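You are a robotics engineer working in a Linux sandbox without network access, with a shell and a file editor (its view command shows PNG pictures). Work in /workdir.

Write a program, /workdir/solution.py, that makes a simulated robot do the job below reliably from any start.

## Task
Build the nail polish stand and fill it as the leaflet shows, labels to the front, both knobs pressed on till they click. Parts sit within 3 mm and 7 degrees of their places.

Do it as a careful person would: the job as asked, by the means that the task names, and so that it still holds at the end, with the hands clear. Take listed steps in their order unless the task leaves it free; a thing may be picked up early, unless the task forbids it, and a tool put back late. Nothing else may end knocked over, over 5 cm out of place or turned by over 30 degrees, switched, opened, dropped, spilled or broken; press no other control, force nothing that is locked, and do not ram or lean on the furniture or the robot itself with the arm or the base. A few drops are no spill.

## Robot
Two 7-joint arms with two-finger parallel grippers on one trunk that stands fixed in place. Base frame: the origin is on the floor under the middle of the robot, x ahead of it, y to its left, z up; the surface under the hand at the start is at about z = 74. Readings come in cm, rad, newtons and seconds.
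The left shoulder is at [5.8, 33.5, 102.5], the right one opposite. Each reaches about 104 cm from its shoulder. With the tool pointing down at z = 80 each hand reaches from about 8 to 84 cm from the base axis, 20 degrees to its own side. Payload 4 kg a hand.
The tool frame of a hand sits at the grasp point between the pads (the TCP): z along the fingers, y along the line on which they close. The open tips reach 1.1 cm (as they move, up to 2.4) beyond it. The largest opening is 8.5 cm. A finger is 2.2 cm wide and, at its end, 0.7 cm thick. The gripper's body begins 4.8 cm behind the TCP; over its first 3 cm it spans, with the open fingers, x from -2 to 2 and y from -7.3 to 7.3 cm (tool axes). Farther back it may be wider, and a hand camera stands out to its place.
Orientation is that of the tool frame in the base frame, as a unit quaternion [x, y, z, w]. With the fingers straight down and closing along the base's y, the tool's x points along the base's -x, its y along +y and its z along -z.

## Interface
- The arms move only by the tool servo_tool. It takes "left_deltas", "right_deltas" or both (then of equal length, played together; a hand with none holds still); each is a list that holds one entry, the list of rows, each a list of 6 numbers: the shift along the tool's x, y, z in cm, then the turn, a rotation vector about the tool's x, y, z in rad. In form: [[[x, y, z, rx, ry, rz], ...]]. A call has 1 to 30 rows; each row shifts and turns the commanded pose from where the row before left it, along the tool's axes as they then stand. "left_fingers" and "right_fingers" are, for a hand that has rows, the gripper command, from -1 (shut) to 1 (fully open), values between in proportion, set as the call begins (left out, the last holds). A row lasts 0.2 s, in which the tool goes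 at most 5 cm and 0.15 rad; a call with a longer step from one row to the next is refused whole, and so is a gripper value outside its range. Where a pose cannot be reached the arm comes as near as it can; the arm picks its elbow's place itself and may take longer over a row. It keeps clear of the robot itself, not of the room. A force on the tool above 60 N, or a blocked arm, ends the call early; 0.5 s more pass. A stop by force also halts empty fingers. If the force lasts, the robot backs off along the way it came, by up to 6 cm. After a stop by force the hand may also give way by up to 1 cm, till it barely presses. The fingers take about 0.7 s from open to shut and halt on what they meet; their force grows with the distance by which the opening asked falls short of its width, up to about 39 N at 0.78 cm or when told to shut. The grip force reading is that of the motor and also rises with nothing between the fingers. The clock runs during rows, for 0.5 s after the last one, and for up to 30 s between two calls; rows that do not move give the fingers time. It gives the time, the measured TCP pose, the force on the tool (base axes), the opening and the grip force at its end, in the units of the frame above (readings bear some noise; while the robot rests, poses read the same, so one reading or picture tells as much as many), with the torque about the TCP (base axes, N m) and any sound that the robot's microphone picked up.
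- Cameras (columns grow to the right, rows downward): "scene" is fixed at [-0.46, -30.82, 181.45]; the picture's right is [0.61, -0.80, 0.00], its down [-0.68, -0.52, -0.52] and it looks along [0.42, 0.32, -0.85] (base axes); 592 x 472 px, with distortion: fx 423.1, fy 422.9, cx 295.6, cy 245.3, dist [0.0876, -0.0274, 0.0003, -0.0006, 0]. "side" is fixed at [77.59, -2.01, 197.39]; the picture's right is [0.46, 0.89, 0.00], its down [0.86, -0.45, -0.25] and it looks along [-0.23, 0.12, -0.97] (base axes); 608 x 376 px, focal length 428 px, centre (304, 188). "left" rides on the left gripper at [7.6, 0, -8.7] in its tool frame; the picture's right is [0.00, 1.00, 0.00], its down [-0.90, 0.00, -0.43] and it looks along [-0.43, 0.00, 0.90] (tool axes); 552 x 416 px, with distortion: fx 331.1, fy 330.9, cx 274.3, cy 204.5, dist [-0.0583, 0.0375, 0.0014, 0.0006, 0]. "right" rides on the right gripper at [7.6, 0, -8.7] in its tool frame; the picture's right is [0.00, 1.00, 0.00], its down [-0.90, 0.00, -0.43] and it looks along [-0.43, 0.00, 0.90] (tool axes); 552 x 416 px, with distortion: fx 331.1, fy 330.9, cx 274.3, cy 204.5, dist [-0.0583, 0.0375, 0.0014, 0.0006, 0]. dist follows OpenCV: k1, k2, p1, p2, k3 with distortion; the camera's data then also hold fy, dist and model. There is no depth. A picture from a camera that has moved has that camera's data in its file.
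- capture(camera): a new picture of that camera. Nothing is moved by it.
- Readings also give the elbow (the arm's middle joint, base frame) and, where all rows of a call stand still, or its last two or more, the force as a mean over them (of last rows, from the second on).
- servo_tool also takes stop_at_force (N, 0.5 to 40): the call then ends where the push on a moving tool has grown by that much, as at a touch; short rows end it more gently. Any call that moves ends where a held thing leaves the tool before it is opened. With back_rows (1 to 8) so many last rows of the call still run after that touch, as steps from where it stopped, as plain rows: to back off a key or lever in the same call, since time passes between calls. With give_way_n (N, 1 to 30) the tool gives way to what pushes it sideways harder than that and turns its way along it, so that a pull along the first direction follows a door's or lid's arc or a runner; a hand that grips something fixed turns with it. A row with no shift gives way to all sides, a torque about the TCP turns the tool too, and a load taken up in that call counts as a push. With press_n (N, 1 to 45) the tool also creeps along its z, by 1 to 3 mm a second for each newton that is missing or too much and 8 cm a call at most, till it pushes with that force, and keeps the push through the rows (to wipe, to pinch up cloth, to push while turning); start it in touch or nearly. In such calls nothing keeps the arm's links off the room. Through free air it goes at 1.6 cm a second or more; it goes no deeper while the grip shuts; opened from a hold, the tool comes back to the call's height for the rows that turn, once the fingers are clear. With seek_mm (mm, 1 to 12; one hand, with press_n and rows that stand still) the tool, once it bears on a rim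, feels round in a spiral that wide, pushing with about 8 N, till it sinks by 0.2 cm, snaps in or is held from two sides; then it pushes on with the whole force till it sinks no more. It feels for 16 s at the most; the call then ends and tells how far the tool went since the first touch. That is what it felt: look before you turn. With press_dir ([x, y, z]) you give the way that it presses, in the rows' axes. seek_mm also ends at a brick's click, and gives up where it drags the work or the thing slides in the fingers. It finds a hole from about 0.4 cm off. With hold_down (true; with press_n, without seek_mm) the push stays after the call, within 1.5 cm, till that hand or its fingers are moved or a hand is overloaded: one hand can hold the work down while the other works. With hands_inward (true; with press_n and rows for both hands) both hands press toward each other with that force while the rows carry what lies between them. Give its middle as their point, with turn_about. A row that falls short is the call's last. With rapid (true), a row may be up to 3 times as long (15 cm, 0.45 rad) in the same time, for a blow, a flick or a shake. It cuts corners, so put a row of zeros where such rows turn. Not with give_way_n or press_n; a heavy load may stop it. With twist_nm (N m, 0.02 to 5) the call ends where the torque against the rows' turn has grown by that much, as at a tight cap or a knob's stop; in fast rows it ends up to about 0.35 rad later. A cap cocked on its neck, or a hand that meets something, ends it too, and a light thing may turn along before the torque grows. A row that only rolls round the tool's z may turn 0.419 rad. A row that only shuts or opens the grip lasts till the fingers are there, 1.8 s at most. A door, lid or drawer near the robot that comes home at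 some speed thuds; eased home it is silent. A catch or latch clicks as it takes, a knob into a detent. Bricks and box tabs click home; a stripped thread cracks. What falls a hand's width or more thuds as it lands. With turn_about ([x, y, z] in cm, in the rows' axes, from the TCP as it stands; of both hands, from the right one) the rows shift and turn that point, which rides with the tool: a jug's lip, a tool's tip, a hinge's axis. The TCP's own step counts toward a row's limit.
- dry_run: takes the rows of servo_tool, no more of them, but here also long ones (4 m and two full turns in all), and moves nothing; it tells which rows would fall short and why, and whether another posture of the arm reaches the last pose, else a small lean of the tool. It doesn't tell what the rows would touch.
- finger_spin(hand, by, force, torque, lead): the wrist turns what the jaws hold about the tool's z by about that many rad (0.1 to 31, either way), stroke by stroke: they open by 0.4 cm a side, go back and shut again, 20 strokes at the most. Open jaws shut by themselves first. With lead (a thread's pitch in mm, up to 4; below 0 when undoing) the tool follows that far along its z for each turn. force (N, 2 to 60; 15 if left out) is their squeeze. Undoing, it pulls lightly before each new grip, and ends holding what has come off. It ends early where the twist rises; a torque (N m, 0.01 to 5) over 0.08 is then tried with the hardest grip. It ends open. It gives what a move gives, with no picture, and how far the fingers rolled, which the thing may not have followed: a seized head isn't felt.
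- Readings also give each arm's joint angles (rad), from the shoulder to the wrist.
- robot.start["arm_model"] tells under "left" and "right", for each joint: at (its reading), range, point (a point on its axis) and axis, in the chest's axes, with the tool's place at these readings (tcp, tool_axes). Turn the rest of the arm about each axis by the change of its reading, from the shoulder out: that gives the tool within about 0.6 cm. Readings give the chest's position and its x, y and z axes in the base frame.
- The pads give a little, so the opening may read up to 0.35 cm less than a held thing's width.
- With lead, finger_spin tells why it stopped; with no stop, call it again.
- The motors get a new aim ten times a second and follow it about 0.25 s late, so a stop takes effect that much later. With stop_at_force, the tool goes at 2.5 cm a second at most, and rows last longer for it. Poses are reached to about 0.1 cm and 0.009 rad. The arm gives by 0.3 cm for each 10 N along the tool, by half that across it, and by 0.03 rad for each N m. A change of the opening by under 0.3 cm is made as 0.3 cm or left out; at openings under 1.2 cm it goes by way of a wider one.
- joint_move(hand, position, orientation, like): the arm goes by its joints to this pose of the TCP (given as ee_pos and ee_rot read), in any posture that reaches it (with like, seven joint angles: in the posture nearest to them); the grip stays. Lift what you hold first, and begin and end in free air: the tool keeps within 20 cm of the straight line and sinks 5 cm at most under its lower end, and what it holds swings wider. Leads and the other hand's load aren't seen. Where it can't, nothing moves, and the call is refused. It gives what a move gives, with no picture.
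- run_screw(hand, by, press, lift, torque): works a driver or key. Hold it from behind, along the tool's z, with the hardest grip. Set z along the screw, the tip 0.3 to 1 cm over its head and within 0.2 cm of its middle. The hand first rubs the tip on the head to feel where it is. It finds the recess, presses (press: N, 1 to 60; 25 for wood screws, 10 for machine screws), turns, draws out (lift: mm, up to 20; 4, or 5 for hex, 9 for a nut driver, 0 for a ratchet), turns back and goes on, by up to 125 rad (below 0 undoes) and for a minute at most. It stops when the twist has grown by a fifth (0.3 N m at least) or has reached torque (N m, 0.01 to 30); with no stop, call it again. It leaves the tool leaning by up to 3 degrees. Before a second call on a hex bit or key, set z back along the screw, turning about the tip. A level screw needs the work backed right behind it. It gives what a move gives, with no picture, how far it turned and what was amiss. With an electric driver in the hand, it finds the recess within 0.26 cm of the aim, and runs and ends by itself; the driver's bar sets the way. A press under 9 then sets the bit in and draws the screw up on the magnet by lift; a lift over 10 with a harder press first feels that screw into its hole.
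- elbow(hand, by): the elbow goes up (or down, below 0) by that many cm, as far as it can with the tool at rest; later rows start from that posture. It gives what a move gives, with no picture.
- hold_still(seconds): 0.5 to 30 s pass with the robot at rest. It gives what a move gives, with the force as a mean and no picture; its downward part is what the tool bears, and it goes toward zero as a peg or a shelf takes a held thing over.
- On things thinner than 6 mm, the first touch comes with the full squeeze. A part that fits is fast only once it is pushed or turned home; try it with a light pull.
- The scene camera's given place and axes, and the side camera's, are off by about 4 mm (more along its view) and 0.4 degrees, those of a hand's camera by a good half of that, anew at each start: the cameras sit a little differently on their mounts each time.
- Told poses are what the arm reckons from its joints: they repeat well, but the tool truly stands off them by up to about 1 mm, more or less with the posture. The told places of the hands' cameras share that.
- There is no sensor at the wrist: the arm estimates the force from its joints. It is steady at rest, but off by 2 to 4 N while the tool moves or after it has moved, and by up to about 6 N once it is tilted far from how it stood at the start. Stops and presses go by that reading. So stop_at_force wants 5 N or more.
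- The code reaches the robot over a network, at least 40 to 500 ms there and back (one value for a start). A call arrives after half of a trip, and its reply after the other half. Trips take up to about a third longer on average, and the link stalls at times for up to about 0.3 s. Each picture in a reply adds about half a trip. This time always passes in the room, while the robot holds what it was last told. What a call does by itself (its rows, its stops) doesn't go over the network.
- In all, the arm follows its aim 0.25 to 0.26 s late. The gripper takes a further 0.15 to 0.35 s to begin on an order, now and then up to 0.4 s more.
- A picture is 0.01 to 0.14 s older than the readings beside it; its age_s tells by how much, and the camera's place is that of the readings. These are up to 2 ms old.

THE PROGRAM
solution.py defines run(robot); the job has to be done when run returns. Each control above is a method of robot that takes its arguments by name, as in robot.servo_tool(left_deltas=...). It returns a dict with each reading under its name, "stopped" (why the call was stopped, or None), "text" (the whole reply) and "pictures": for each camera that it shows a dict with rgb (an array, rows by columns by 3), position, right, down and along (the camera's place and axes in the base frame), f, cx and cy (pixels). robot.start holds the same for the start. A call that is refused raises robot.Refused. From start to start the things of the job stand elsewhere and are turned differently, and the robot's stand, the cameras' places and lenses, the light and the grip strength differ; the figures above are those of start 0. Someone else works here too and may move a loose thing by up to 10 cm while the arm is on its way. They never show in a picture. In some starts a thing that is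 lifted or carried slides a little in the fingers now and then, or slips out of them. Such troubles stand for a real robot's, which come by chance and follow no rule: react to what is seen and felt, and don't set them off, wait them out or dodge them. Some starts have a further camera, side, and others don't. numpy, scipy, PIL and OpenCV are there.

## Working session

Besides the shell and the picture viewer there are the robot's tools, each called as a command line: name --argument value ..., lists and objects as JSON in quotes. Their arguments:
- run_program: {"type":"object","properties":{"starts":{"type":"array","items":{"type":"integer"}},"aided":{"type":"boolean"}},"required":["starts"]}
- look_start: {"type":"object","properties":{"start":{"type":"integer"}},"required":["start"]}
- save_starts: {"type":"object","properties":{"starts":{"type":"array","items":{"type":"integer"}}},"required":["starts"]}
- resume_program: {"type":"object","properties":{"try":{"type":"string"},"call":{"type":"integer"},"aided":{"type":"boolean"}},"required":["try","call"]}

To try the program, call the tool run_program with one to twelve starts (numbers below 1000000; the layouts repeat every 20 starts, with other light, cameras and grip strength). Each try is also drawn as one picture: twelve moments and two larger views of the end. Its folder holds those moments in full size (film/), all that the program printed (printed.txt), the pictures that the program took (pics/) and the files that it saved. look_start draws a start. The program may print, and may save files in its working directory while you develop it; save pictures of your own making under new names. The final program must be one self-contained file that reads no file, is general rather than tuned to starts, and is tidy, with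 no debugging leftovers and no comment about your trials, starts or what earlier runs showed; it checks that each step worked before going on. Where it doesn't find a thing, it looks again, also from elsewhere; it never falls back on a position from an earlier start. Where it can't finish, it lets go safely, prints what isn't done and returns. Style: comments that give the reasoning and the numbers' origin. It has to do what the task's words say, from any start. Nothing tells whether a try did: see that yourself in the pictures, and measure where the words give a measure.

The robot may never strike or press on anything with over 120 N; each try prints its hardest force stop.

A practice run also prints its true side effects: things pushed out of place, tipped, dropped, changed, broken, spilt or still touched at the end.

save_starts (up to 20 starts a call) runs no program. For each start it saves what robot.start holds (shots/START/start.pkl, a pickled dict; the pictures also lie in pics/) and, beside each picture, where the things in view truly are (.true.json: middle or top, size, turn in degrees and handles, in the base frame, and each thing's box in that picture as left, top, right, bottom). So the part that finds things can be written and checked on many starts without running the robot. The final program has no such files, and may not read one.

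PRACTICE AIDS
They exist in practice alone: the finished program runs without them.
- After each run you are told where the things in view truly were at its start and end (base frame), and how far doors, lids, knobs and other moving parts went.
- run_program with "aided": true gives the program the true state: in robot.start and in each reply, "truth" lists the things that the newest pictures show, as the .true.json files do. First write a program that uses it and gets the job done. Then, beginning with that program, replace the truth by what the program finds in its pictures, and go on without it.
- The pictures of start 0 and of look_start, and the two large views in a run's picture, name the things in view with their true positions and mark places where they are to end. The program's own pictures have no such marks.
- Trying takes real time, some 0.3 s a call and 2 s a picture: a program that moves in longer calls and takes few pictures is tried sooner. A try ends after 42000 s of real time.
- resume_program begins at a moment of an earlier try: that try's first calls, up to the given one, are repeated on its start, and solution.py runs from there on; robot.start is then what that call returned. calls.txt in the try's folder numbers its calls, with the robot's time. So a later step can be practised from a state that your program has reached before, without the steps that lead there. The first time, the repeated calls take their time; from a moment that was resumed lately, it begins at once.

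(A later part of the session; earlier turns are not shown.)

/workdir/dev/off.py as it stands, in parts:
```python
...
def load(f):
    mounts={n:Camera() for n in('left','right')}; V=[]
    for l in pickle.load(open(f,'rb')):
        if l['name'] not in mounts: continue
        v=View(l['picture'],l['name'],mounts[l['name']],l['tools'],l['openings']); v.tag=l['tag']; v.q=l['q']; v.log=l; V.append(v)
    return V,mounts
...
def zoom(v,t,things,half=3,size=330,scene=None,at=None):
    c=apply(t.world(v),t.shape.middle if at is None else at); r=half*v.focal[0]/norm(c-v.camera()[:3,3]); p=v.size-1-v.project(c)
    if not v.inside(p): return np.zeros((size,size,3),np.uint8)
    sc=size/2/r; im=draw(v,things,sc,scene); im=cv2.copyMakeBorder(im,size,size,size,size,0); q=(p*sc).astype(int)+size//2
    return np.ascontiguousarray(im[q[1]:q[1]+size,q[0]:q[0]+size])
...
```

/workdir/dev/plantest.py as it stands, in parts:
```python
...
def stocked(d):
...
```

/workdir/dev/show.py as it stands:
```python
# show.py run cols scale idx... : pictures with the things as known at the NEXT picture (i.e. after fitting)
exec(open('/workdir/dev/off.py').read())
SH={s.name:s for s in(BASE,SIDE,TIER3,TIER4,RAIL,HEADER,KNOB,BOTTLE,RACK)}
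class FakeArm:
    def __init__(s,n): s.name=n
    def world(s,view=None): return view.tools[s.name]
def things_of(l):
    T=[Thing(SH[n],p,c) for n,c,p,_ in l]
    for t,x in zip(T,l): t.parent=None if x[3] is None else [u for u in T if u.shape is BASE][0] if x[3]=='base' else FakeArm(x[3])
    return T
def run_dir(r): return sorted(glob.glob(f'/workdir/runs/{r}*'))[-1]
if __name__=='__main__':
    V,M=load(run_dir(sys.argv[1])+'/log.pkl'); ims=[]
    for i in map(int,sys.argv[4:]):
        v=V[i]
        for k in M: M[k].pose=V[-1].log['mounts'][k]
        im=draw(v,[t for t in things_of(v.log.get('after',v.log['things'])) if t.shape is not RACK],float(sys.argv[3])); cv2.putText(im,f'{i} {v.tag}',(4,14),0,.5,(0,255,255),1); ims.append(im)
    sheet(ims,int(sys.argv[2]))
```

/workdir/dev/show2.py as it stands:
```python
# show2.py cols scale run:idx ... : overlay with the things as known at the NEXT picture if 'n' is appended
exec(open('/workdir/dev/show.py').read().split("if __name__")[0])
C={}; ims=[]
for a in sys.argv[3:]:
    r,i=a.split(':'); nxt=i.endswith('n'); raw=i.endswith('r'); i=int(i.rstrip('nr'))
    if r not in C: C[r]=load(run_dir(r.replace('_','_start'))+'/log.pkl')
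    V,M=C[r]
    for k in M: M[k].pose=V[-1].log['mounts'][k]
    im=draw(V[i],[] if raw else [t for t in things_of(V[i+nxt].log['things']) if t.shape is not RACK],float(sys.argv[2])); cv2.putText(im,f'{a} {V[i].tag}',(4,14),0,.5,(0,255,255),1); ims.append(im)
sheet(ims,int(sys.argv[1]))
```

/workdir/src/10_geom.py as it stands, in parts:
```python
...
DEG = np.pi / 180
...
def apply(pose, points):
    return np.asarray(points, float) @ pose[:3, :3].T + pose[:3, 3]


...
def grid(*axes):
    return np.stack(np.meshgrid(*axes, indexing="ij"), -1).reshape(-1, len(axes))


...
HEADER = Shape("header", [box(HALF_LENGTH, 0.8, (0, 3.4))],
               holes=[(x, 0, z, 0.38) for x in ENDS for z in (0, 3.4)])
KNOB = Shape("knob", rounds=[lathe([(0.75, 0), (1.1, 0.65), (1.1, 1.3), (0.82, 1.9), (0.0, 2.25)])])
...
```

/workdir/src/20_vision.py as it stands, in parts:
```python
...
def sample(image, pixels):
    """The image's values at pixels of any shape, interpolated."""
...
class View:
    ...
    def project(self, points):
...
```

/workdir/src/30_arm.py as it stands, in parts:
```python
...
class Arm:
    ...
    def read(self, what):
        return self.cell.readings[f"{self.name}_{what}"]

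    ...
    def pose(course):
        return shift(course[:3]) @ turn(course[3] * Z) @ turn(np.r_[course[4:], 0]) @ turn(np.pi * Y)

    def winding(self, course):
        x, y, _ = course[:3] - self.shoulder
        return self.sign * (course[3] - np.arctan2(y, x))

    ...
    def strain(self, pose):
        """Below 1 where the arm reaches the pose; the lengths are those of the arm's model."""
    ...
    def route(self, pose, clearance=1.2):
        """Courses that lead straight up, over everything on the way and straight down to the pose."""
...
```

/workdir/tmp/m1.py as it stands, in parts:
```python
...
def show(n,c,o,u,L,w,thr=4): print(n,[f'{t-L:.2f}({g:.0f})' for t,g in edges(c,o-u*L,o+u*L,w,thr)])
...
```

```bash
cd /workdir && cut -c1-700 runs/015_start14/notes.txt | sed 's/  */ /g'
```

```text
{'at': [-0.03543, 0.48991, -0.54158, 1.45351, 0.25621, 1.26833, 2.61119], 'range': [[-3.05433, 3.05433], [-2.19911, 2.19911], [-3.05433, 3.05433], [0.03491, 2.53073], [-3.05433, 3.05433], [-2.04204, 2.04204], [-3.05433, 3.05433]], 'point': [[6.0, 33.0, -12.84], [5.98, 33.54, 0.0], [15.85, 34.52, 18.56], [25.48, 34.32, 37.28], [42.37, 23.69, 31.24], [51.09, 18.56, 28.1], [51.08, 18.53, 11.35]], 'axis': [[0.0, 0.0, -1.0], [-0.0354, 0.9994, 0.0], [0.4703, 0.0167, 0.8824], [0.4243, 0.8724, -0.2426], [0.8236, -0.4831, -0.2971], [0.5058, 0.8626, -0.0006], [0.0003, -0.0008, -1.0]], 'slides': [False, False, False, False, False, False, False], 'tcp': [51.09, 18.52, -2.85], 'tool_axes': [[-1.0, -0.000
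DRY {'stopped': None, 'text': 'every row is in reach', 'every row is in reach': '', 'pictures': {}}
DRY {'stopped': None, 'text': 'left hand would fall short: row 2, 3, 4 (row 2: joint 4 at its end (1 is at the shoulder); short by 17.9 cm and 0.0 rad; another posture of the arm reaches the last pose)', 'left hand would fall short': 'row 2, 3, 4 (row 2: joint 4 at its end (1 is at the shoulder); short by 17.9 cm and 0.0 rad; another posture of the arm reaches the last pose)', 'pictures': {}}
tilt 45
left None [-0.130 -0.085 0.142 0.439 -0.150 0.062] [-0.061, 0.433, -0.424, 1.602, -0.686, 0.997, 0.038] [-1.5, 1.0, 3.9] 
right None [ 0.080 0.049 0.009 0.078 0.000 -0.000] [-0.911, 0.499, -1.511, 1.759, -0.218, 0.949, 2.751] [0.2, -1.1, -0.6] 
 pic 0 right _work
9
right None [ 0.100 0.042 0.006 0.078 0.044 -0.106] [-0.651, 0.545, -1.363, 1.855, -0.178, 0.709, 2.704] [1.1, -0.2, -0.2] 
7
right None [ 0.180 0.198 0.006 0.078 0.000 -0.000] [-0.606, 0.571, -1.321, 1.799, -0.15, 0.733, 2.695] [0.6, 1.3, -1.6] 
6
right None [ 0.140 0.120 0.027 -0.028 0.000 -0.000] [-0.586, 0.588, -1.3, 1.772, -0.136, 0.747, 2.693] [-0.4, -1.6, -1.9] 
5
right None [ 0.160 0.134 -0.001 0.078 0.044 -0.106] [-0.565, 0.604, -1.281, 1.74, -0.122, 0.763, 2.691] [-0.3, -0.2, -0.2] 
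4.5
right None [ 0.140 0.120 -0.015 0.078 -0.106 -0.044] [-0.559, 0.611, -1.272, 1.728, -0.117, 0.77, 2.69] [0.8, 0.0, -1.6] 
 pic 1 right _work
 pic 2 left _work
right None [ 0.140 0.177 0.000 0.078 -0.362 -0.026] [-0.972, 0.517, -1.58, 1.73, -0.18, 1.0, 2.712] [0.0, 1.2, -0.7] 
right None [ 0.031 0.017 -0.012 -0.313 -0.089 -0.065] [-1.47, 0.525, -1.286, 1.466, 0.374, 1.747, 2.634] [-1.2, -0.7, -0.2] 
left None [-0.025 0.109 -0.007 0.138 -0.274 0.042] [-1.107, 0.298, -0.569, 1.478, 0.117, 1.665, 2.978] [-0.2, 0.3, 1.3] 
tilt 90
left None [-0.140 -0.090 -0.050 0.324 -0.324 -0.000] [-0.34, 0.834, -0.524, 1.922, -1.417, 1.216, 1.089] [-0.2, 1.3, 6.4] 
right None [ 0.060 0.100 0.100 -0.324 0.324 -0.162] [-0.977, 1.7, -1.742, 2.114, 0.424, 0.496, 2.693] [-1.3, -3.1, -1.3] 
 pic 3 right _work
7
right None [ 0.120 0.080 0.050 -0.162 0.243 -0.081] [-0.777, 1.628, -1.672, 2.142, 0.48, 0.243, 2.644] [1.3, -4.9, -0.3] 
5
right None [ 0.130 0.090 0.140 -0.162 0.243 -0.081] [-0.759, 1.646, -1.689, 2.077, 0.482, 0.297, 2.649] [1.8, -3.9, -1.5] 
3
right None [ 0.150 0.070 0.120 -0.162 0.324 0.000] [-0.742, 1.662, -1.707, 2.012, 0.482, 0.351, 2.658] [0.0, -2.0, 0.0] 
 pic 4 right _work
 pic 5 left _work
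right None [ 0.170 0.070 0.100 -0.000 0.000 -0.000] [-1.028, 1.712, -1.758, 2.105, 0.419, 0.557, 2.693] [-1.2, -3.1, -0.9] 
right None [-0.021 0.062 -0.026 -0.231 -0.230 -0.163] [-1.492, 0.754, -1.639, 1.464, 0.571, 1.878, 2.351] [1.3, 0.9, -0.3] 
left None [ 0.013 0.078 -0.048 -0.051 -0.454 0.126] [-1.152, 0.309, -0.642, 1.477, 0.136, 1.669, 2.951] [-0.2, -0.2, 0.2] 
side [ 0.000 -0.707 -0.707]
left None [-0.120 0.055 0.063 -0.106 -0.390 0.044] [-0.199, 0.41, -0.71, 1.508, -0.515, 1.023, 1.358] [-1.4, 0.6, 3.5] 
right None [ 0.146 0.049 -0.027 0.009 0.150 -0.331] [-1.731, 0.469, -2.562, 2.178, 0.335, 0.464, 1.937] [0.2, -1.6, 0.7] 
right None [ 0.113 0.148 -0.046 -0.367 0.199 -0.340] [-0.625, 0.173, -1.395, 2.185, 0.188, 0.023, 2.059] [1.3, 1.0, -0.1] 
 pic 6 right _work
right None [ 0.115 0.078 -0.042 -0.312 0.114 -0.135] [-1.681, 0.485, -2.539, 2.18, 0.408, 0.466, 1.866] [-1.5, 0.7, -1.9] 
right None [ 0.140 0.092 0.006 0.056 0.147 -0.254] [-1.332, 0.565, -2.204, 2.004, 0.316, 0.67, 2.08] [0.1, 1.3, -2.0] 
right None [ 0.113 0.205 -0.034 -0.049 0.155 -0.236] [-0.658, 0.407, -1.497, 2.059, 0.333, 0.255, 2.054] [1.9, -0.6, -1.6] 
 pic 7 right _work
right None [ 0.158 0.092 -0.031 -0.038 0.007 -0.175] [-1.337, 0.564, -2.208, 2.007, 0.312, 0.665, 2.082] [-0.1, -0.2, -0.6] 
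right None [ 0.113 0.170 -0.012 -0.002 0.110 -0.121] [-1.068, 0.654, -1.967, 1.808, 0.253, 0.876, 2.232] [-0.2, 0.7, -2.1] 
right None [ 0.108 0.078 -0.046 -0.006 0.004 -0.164] [-0.613, 0.607, -1.531, 1.923, 0.347, 0.489, 2.143] [0.0, 1.4, -1.1] 
 pic 8 right _work
right None [ 0.116 0.078 0.009 -0.008 -0.356 -0.190] [-1.075, 0.653, -1.972, 1.815, 0.257, 0.869, 2.229] [1.0, 1.7, 0.6] 
right None [ 0.019 0.058 -0.036 -0.099 -0.167 -0.037] [-1.491, 0.763, -1.655, 1.466, 0.579, 1.887, 2.335] [0.0, -0.3, 0.3] 
left None [-0.047 -0.017 -0.023 0.070 -0.420 0.033] [-1.148, 0.309, -0.637, 1.477, 0.133, 1.667, 2.951] [-1.7, -0.4, 2.0] 
lean 0 45 0.38
right None [ 0.035 0.120 -0.078 0.018 0.078 -0.256] [-1.323, -0.162, -2.107, 2.414, 1.408, 0.415, 1.045] [-0.2, 0.5, 0.5] 
lean 0 -45 0.97
right None [ 0.021 0.090 0.021 0.132 -0.333 -0.318] [-2.69, -0.815, -2.777, 1.196, -0.346, 1.957, 3.063] [2.8, -2.2, 1.7] 
lean -60 45 0.69
right None [ 0.106 0.023 -0.120 -0.400 -0.207 0.178] [-1.58, -0.653, -2.222, 1.778, 0.3, 1.112, 1.223] [0.3, 0.1, -0.8] 
lean -60 -45 0.71
right None [ 0.085 0.046 0.057 -0.165 -0.163 -0.394] [-2.803, -0.581, -2.525, 1.74, -0.82, 1.625, 2.663] [-1.0, 0.1, -0.4] 
lean -120 45 0.96
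right None [ 0.051 -0.111 -0.022 -0.513 -0.061 -0.077] [-2.025, -0.991, -2.077, 1.204, -0.209, 1.868, 0.953] [1.2, -2.9, 1.7] 
lean -120 -45 0.4
right None [ 0.007 -0.081 -0.007 -0.256 0.002 -0.226] [-2.347, -0.204, -2.089, 2.386, -1.328, 0.956, 2.281] [1.1, 0.3, -1.8] 
lean -180 45 0.97
right None [-0.014 -0.120 0.000 -0.555 -0.028 -0.142] [-2.52, -0.895, -2.4, 1.18, -0.499, 2.054, 0.106] [1.1, -3.4, -0.1] 
lean -180 -45 0.38
right None [-0.042 -0.140 -0.028 0.044 0.284 -0.106] [-1.009, -0.469, -1.538, 2.416, 0.002, 0.08, -0.689] [-0.7, 1.4, 0.2] 
lean -240 45 0.71
right None [-0.081 -0.077 0.052 -0.064 -0.097 -0.237] [-2.641, -0.674, -2.239, 1.73, -0.911, 1.77, -0.375] [0.5, -1.5, 0.0] 
lean -240 -45 0.69
right None [-0.001 -0.059 -0.114 -0.028 0.150 -0.275] [-1.543, -0.688, -2.14, 1.77, 0.236, 1.108, -1.843] [0.5, -0.1, -0.3] 
lean -300 45 0.4
right None [-0.027 0.080 0.055 -0.118 0.130 0.098] [-2.468, -0.178, -2.234, 2.382, -1.311, 0.918, -0.88] [0.1, -0.1, -0.2] 
lean -300 -45 0.96
right None [-0.026 0.061 -0.153 0.475 0.083 0.014] [-2.037, -0.976, -2.114, 1.203, -0.188, 1.864, -2.213] [2.1, -1.8, 1.4] 
```

```bash
cd /workdir
python3 dev/show2.py 3 0.7 015_14:1r 015_14:2r 015_14:4r 015_14:0r 015_14:6r 015_14:8r
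cat > tmp/t.py <<'E'
exec(open('/workdir/dev/plantest.py').read().rsplit("if __name__",1)[0])
L=pickle.load(open(run_dir('014_start54')+'/log.pkl','rb')); j=stocked(run_dir('013_start34')); j.things=things_of(L[-1]['things']); a=j.right
a.aim=L[-1]['tools']['right']; a.heading=.5
for c in a.route(a.rest)[::2]: print(c,round(a.strain(a.pose(c)),2),round(a.winding(c)/DEG))
print(L[-1]['q'])
E
python3 tmp/t.py
```

```text
[ 68.890  -2.490 104.030   0.484  -0.014  -0.300] 0.95 -2
[ 68.890  -2.490 104.030   0.484  -0.014  -0.300] 0.95 -2
[ 65.536  -7.173 104.391   0.377  -0.013  -0.249] 0.92 2
[ 62.183 -11.855 104.752   0.269  -0.012  -0.198] 0.88 6
[ 58.829 -16.538 105.113   0.162  -0.010  -0.147] 0.85 8
[ 55.475 -21.221 105.474   0.054  -0.009  -0.096] 0.82 11
[ 52.122 -25.904 105.835  -0.053  -0.008  -0.045] 0.79 12
[ 48.768 -30.586 106.195  -0.161  -0.006   0.006] 0.77 13
[ 45.415 -35.269 106.556  -0.268  -0.005   0.057] 0.75 13
[ 42.061 -39.952 106.917  -0.376  -0.004   0.108] 0.76 11
[ 38.707 -44.635 107.278  -0.483  -0.003   0.160] 0.78 9
[ 35.354 -49.317 107.639  -0.591  -0.001   0.211] 0.81 6
[ 32.000 -54.000 108.000  -0.698   0.000   0.262] 0.84 2
[ 32.000 -54.000 108.000  -0.698   0.000   0.262] 0.84 2
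[0.195, 0.88, -0.831, 0.749, 0.695, 1.396, 2.897]
```

View /workdir/tmp/a.png

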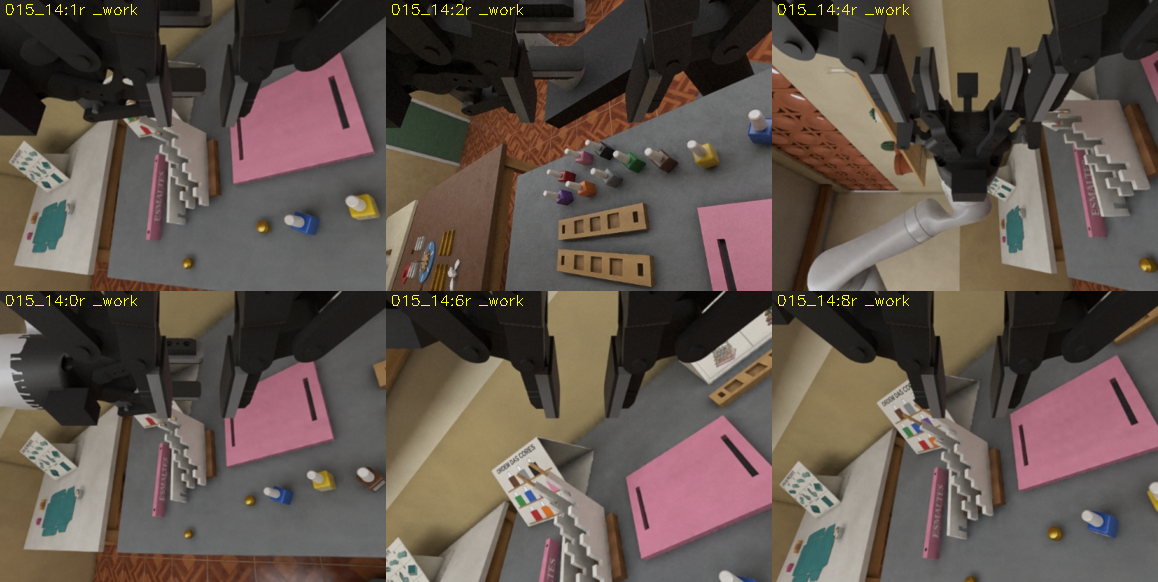

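```bash
cd /workdir && cat > tmp/t.py <<'E'
exec(open('/workdir/dev/show.py').read().split("if __name__")[0])
D=pickle.load(open('tmp/lab.pkl','rb')); z=np.linspace(3.6,0,25); x=np.linspace(-1.35,1.35,19)
from scipy.interpolate import CubicSpline
for lo,hi in((.3,.42),(.42,.55),(.55,.9)):
    P=np.mean([d['patch'].min(2) for d in D if d['lab'] and d['col'] in('red','blue','green','brown','purple') and d['dist']<30 and lo<d['cos']<hi and d['ok'][2:21].all()],0)
    zz=np.linspace(.6,3.3,541); g=CubicSpline(z[::-1],P[::-1,5:14].mean(1))(zz,1); xx=np.linspace(-1.15,1.15,461); h=CubicSpline(x,P[7:15].mean(0))(xx,1)
    print(lo,hi,zz[g.argmax()],zz[g.argmin()],xx[h.argmax()],xx[h.argmin()])
V,M=load(run_dir('014_start54')+'/log.pkl'); ims=[]
for k in M: M[k].pose=V[-1].log['mounts'][k]
for i in(85,86):
    T=things_of(V[i+1].log['things']); b=[t for t in T if isinstance(t.parent,FakeArm)][0]; ims.append(zoom(V[i],b,[b],1.9,400))
T=things_of(V[88].log['things']); b=[t for t in T if t.shape is KNOB and t.parent][0]; ims.append(zoom(V[88],b,[b],1.9,400))
h=[t for t in T if t.shape is HEADER][0]; G=grid(np.linspace(3.4,0,180),np.linspace(-11.3,11.3,1200)); G=np.c_[G[:,1],np.full(len(G),-.8),G[:,0]]
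R=sample(V[85].rgb,V[85].project(apply(h.world(),G))).reshape(180,1200,3); np.save('tmp/text.npy',R)
cv2.imwrite('tmp/a.png',np.vstack([np.hstack(ims),np.clip(R[...,::-1],0,255).astype(np.uint8)]))
E
python3 tmp/t.py
```

```text
0.3 0.42 1.2349999999999999 2.9349999999999996 -0.9349999999999999 0.9549999999999996
0.42 0.55 1.2799999999999998 2.9549999999999996 -0.9149999999999999 0.9499999999999997
0.55 0.9 1.295 2.965 -0.95 0.9499999999999997
```

View /workdir/tmp/a.png

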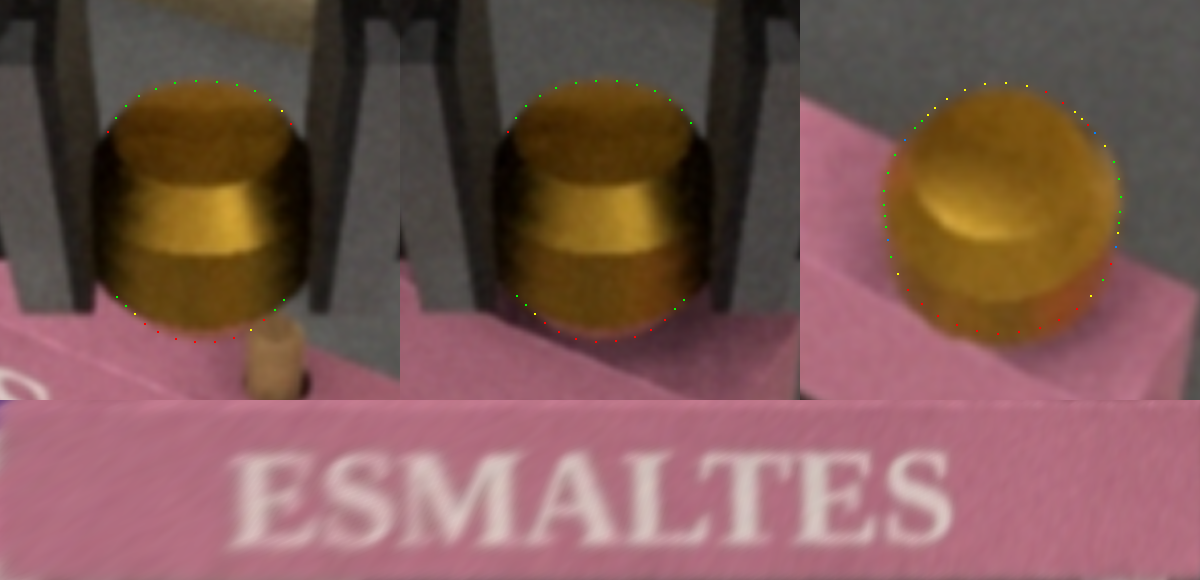

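```bash
cd /workdir && wc -l src/*.py dev/*.py && cat src/10_geom.py
```

```text
  280 src/10_geom.py
  276 src/20_vision.py
  131 src/25_search.py
  206 src/30_arm.py
  356 src/40_task.py
   35 dev/aid.py
    9 dev/chk.py
   10 dev/e1.py
   36 dev/e2.py
   41 dev/e3.py
   19 dev/e4.py
   37 dev/e5.py
   42 dev/e6.py
   31 dev/e7.py
   17 dev/mont.py
  103 dev/off.py
   27 dev/plantest.py
   25 dev/rect.py
   18 dev/show.py
   10 dev/show2.py
   20 dev/x.py
   31 dev/x_hand.py
   20 dev/x_survey.py
   57 dev/xlib.py
 1837 total
"""Builds the nail polish stand and fills it as the leaflet shows.

Lengths are in cm, angles in rad, poses are 4 x 4 matrices in the base frame.
"""
import functools
import itertools

import cv2
import numpy as np
from scipy import fft, linalg, ndimage
from scipy.optimize import linear_sum_assignment
from scipy.spatial.transform import Rotation

DEG = np.pi / 180
X, Y, Z = np.eye(3)
TABLE = 74.0


# ---------------------------------------------------------------- poses

def shift(*by):
    pose = np.eye(4)
    pose[:3, 3] = np.ravel(by)
    return pose


def turn(vector):
    pose = np.eye(4)
    pose[:3, :3] = cv2.Rodrigues(np.asarray(vector, float))[0]
    return pose


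def inv(pose):
    out = np.eye(4)
    out[:3, :3] = pose[:3, :3].T
    out[:3, 3] = -pose[:3, 3] @ pose[:3, :3]
    return out


def apply(pose, points):
    return np.asarray(points, float) @ pose[:3, :3].T + pose[:3, 3]


def step_pose(step):
    """The pose for a shift and a rotation vector, as in a servo row."""
    return shift(step[:3]) @ turn(step[3:])


def step_between(a, b):
    """The shift and rotation vector, in a's axes, that lead from a to b."""
    d = inv(a) @ b
    return np.r_[d[:3, 3], Rotation.from_matrix(d[:3, :3]).as_rotvec()]


def lever(arm):
    """Turns a small shift and turn of one point into that of a point that lies arm farther."""
    return np.block([[np.eye(3), np.cross(np.eye(3), arm).T], [np.zeros((3, 3)), np.eye(3)]])


def wrap(angle, period=2 * np.pi):
    return (angle + period / 2) % period - period / 2


def yaw_of(pose):
    return np.arctan2(pose[1, 0], pose[0, 0])


def norm(vectors):
    return np.linalg.norm(vectors, axis=-1)


def unit(vectors):
    return vectors / (norm(vectors)[..., None] + 1e-12)


def grid(*axes):
    return np.stack(np.meshgrid(*axes, indexing="ij"), -1).reshape(-1, len(axes))


def span(half, step):
    """Values from about -half to half, zero among them."""
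    n = int(round(half / step))
    return np.arange(-n, n + 1) * step


# ---------------------------------------------------------------- shapes

def box(x, y, z):
    """A box as [low corner, high corner]; a single number is a half width."""
    return np.array([(-a, a) if np.isscalar(a) else sorted(a) for a in (x, y, z)], float).T


def around(middle, width):
    return middle - width / 2, middle + width / 2


def lathe(profile, x=0.0, y=0.0):
    """The corner points of a convex body turned from (radius, height) pairs."""
    a = np.arange(32) * np.pi / 16
    return np.vstack([np.c_[x + r * np.cos(a), y + r * np.sin(a), np.full(32, z)]
                      for r, z in profile])


def skin(boxes, gap=0.8):
    """Points on the boxes' faces, at most gap apart."""
    points = []
    for low, high in boxes:
        p = grid(*[np.linspace(a, b, int(np.ceil((b - a) / gap)) + 1) for a, b in zip(low, high)])
        points.append(p[((p == low) | (p == high)).any(1)])
    return np.vstack(points)


class Shape:
    """A rigid part: blocks less cuts, with convex round bodies and drilled holes."""

    EDGE_GAP = 0.25

    def __init__(self, name, blocks=(), cuts=(), rounds=(), holes=()):
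        self.name, self.rounds = name, rounds
        self.boxes, edges = [], [np.empty((0, 6))]
        if blocks:
            planes = [np.unique(np.array([*blocks, *cuts])[:, :, k].round(4)) for k in range(3)]
            middles = grid(*[(p[1:] + p[:-1]) / 2 for p in planes])
            solid = np.zeros(len(middles), bool)
            for group, filled in (blocks, True), (cuts, False):
                for low, high in group:
                    solid[((middles > low) & (middles < high)).all(1)] = filled
            solid = solid.reshape([len(p) - 1 for p in planes])
            edges += self._edges(solid, planes)
            self.boxes = self._merge(solid, planes)
        for x, y, z, radius in holes:
            rim = lathe([(radius, z)], x, y)[::2]
            edges.append(np.c_[rim, np.cross(Z, rim - (x, y, z)) * np.pi / 8])
        self.edges = np.vstack(edges)
        self.flat_boxes = np.reshape(self.boxes, (-1, 2, 3))
        self.boxes = np.array(self.boxes + [[r.min(0), r.max(0)] for r in rounds])
        self.skin = skin(self.boxes)
        self.low, self.high = self.skin.min(0), self.skin.max(0)
        self.middle = (self.low + self.high) / 2
        self.radius = norm(self.high - self.middle)

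    def _edges(self, solid, planes):
        """Short pieces (middle, run) of the outer edges: where one of four cells is solid."""
        pieces = []
        for k in range(3):
            i, j = [a for a in range(3) if a != k]
            s = np.pad(solid.transpose(i, j, k), 1).astype(int)
            outer = (s[1:, 1:] + s[:-1, 1:] + s[1:, :-1] + s[:-1, :-1] == 1).astype(int)
            change = np.diff(outer, axis=2)
            for (a, b, first), (_, _, last) in zip(np.argwhere(change > 0), np.argwhere(change < 0)):
                # Corners are rounded off by blur, so the last millimetre is left out.
                low, high = planes[k][first] + 0.1, planes[k][last] - 0.1
                n = max(1, int(round((high - low) / self.EDGE_GAP)))
                piece = np.zeros((n, 6))
                piece[:, i], piece[:, j], piece[:, 3 + k] = planes[i][a], planes[j][b], (high - low) / n
                piece[:, k] = low + (np.arange(n) + 0.5) * (high - low) / n
                pieces.append(piece)
        return pieces

    @staticmethod
    def _merge(solid, planes):
        """A few large boxes that cover the solid cells."""
        boxes, left = [], solid.copy()
        while left.any():
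            low = np.argwhere(left)[0]
            high = low + 1
            for k in range(3):
                while high[k] < solid.shape[k]:
                    wider = high + np.eye(3, dtype=int)[k]
                    if not solid[tuple(map(slice, low, wider))].all():
                        break
                    high = wider
            left[tuple(map(slice, low, high))] = False
            boxes.append([[planes[k][end[k]] for k in range(3)] for end in (low, high)])
        return boxes


# The kit, measured in close pictures of the hand cameras. In every part's frame x runs
# across the stand, y toward its back and z up from the part's underside. Boards are 0.9
# thick, and every slot and hole is 0.06 wider than what goes into it.
BOARD = 0.9
PLAY = 0.06
SIDE_X = 9.5                    # the sides' middle planes
HALF_LENGTH = 11.3              # of tiers, rail and header
PITCH = 4.6                     # of the wells and of the steps
STEP_Y = (-6.2, -1.6, 3.0)      # the steps' middles, front to back
STEP_Z = (3.3, 6.3, 9.3)
PEG_HEIGHT = 1.7                # each step has a peg for its tier
TONGUE = 1.1                    # under a side, for the base's slot
RAIL_Y, NOTCH_FLOOR, NOTCH_LIP = 6.35, 11.15, 13.3
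DOWEL_Y, POST_TOP, DOWEL_TOP = 7.865, 17.15, 21.45
WELL, WELL_FLOOR = 2.76, 0.5
ENDS = (-SIDE_X, SIDE_X)


def well_places(count):
    return (np.arange(count) - (count - 1) / 2) * PITCH


def tier_shape(name, wells):
    return Shape(name, [box(HALF_LENGTH, 2.2, (0, 1.4))],
                 [box(around(x, BOARD + PLAY), 0.9 + PLAY / 2, (0, 1.4)) for x in ENDS]
                 + [box(around(x, WELL), WELL / 2, (WELL_FLOOR, 1.4)) for x in well_places(wells)])


def side_shape():
    t = BOARD / 2
    blocks = [box(t, 5.0, (0, TONGUE)), box(t, (5.3, 8.9), (TONGUE, NOTCH_LIP)),
              box(t, (RAIL_Y, 8.9), (TONGUE, POST_TOP))]
    for y, z in zip(STEP_Y, STEP_Z):
        blocks += [box(t, around(y, PITCH), (TONGUE, z)), box(t, around(y, 1.8), (z, z + PEG_HEIGHT))]
    notch = box(t, around(RAIL_Y, BOARD + PLAY), (NOTCH_FLOOR, POST_TOP))
    dowel = lathe([(0.35, POST_TOP), (0.35, DOWEL_TOP - 0.1), (0.29, DOWEL_TOP)], 0, DOWEL_Y)
    return Shape("side", blocks, [notch], [dowel])


def bottle_shape():
    corner = lathe([(0.3 * np.cos(a), 0.3 * np.sin(a)) for a in span(90, 30) * DEG])[::2]
    body = np.vstack([corner + c for c in grid((-0.99, 0.99), (-0.99, 0.99), (0.3, 3.3))])
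    return Shape("bottle", rounds=[body, lathe([(0.76, 4.12), (0.66, 7.44), (0.52, 7.6)])])


BASE = Shape("base", [box(11.8, 9.5, (0, 1.2))],
             [box(around(x, BOARD + PLAY), 5.0 + PLAY / 2, (0, 1.2)) for x in ENDS])
SIDE = side_shape()
TIER3 = tier_shape("three-well tier", 3)
TIER4 = tier_shape("four-well tier", 4)
PLANK = tier_shape("tier", 0)       # what both kinds have in common
RAIL = Shape("back rail", [box(HALF_LENGTH, BOARD / 2, (0, 5.0))],
             [box(around(x, BOARD + PLAY), BOARD / 2, (0, 2.5)) for x in ENDS])
HEADER = Shape("header", [box(HALF_LENGTH, 0.8, (0, 3.4))],
               holes=[(x, 0, z, 0.38) for x in ENDS for z in (0, 3.4)])
KNOB = Shape("knob", rounds=[lathe([(0.75, 0), (1.1, 0.65), (1.1, 1.3), (0.82, 1.9), (0.0, 2.25)])])
BOTTLE = bottle_shape()
RACK = Shape("rack", [box(7.4, 6.5, (0, 1.75))])


def tip_reach(opening):
    """How far the tips lie beyond the TCP: they swing on 5.7 cm links, 1.1 when open."""
    return np.sqrt(5.7 ** 2 - (opening / 2 - 0.55) ** 2) - 3.28


def finger_boxes(opening):
    """Tip, pad, knuckle and the slanting links of both fingers, in the tool frame."""
    y, tip = opening / 2, tip_reach(opening)
    elbow = 6.4 + 0.22 * y
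    one = [box(1.1, (y, y + 0.7), (tip - 0.7, tip)),
           box(1.1, (y, y + 1.3), (tip - 3.7, tip - 0.7)),
           box(1.9, (y, y + 1.6), (tip - 4.1, tip - 3.5))]
    for i in range(4):
        one.append(box(2.0, (y * (1 - i / 4), y + 3.0 + (elbow - y - 3.0) * (i + 1) / 4),
                       (tip - 5.1 - i, tip - 4.1 - i)))
    return np.concatenate([one, np.sort(np.array(one) * (1, -1, 1), axis=1)])


# The rest of the hand, as the other hand's camera shows it: body, flange and wrist, the
# hand camera with its stalk, a box opposite to it, and the wrist's own camera housing.
PALM = skin([box(2.0, 7.3, (-10.0, -4.8)), box(3.8, 3.8, (-24.0, -10.0)),
             box((6.3, 10.2), 1.6, (-11.4, -8.0)), box((3.8, 7.5), 0.6, (-12.6, -10.0)),
             box((-5.8, -2.8), 2.0, (-11.9, -7.9)), box((3.8, 8.4), 4.7, (-17.2, -13.5))])


class Thing:
    """A part in the room. Its pose is relative to its parent: the base, a hand or nothing."""

    def __init__(self, shape, pose, colour=None):
        self.shape, self.pose, self.colour = shape, pose, colour
        self.parent = None

    def __str__(self):
        return f"{self.colour} {self.shape.name}" if self.colour else self.shape.name

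    def world(self, view=None):
        """The pose in the base frame; of a held thing, as of the view's picture."""
        return self.pose if self.parent is None else self.parent.world(view) @ self.pose

    def middle(self):
        return apply(self.world(), self.shape.middle)
```

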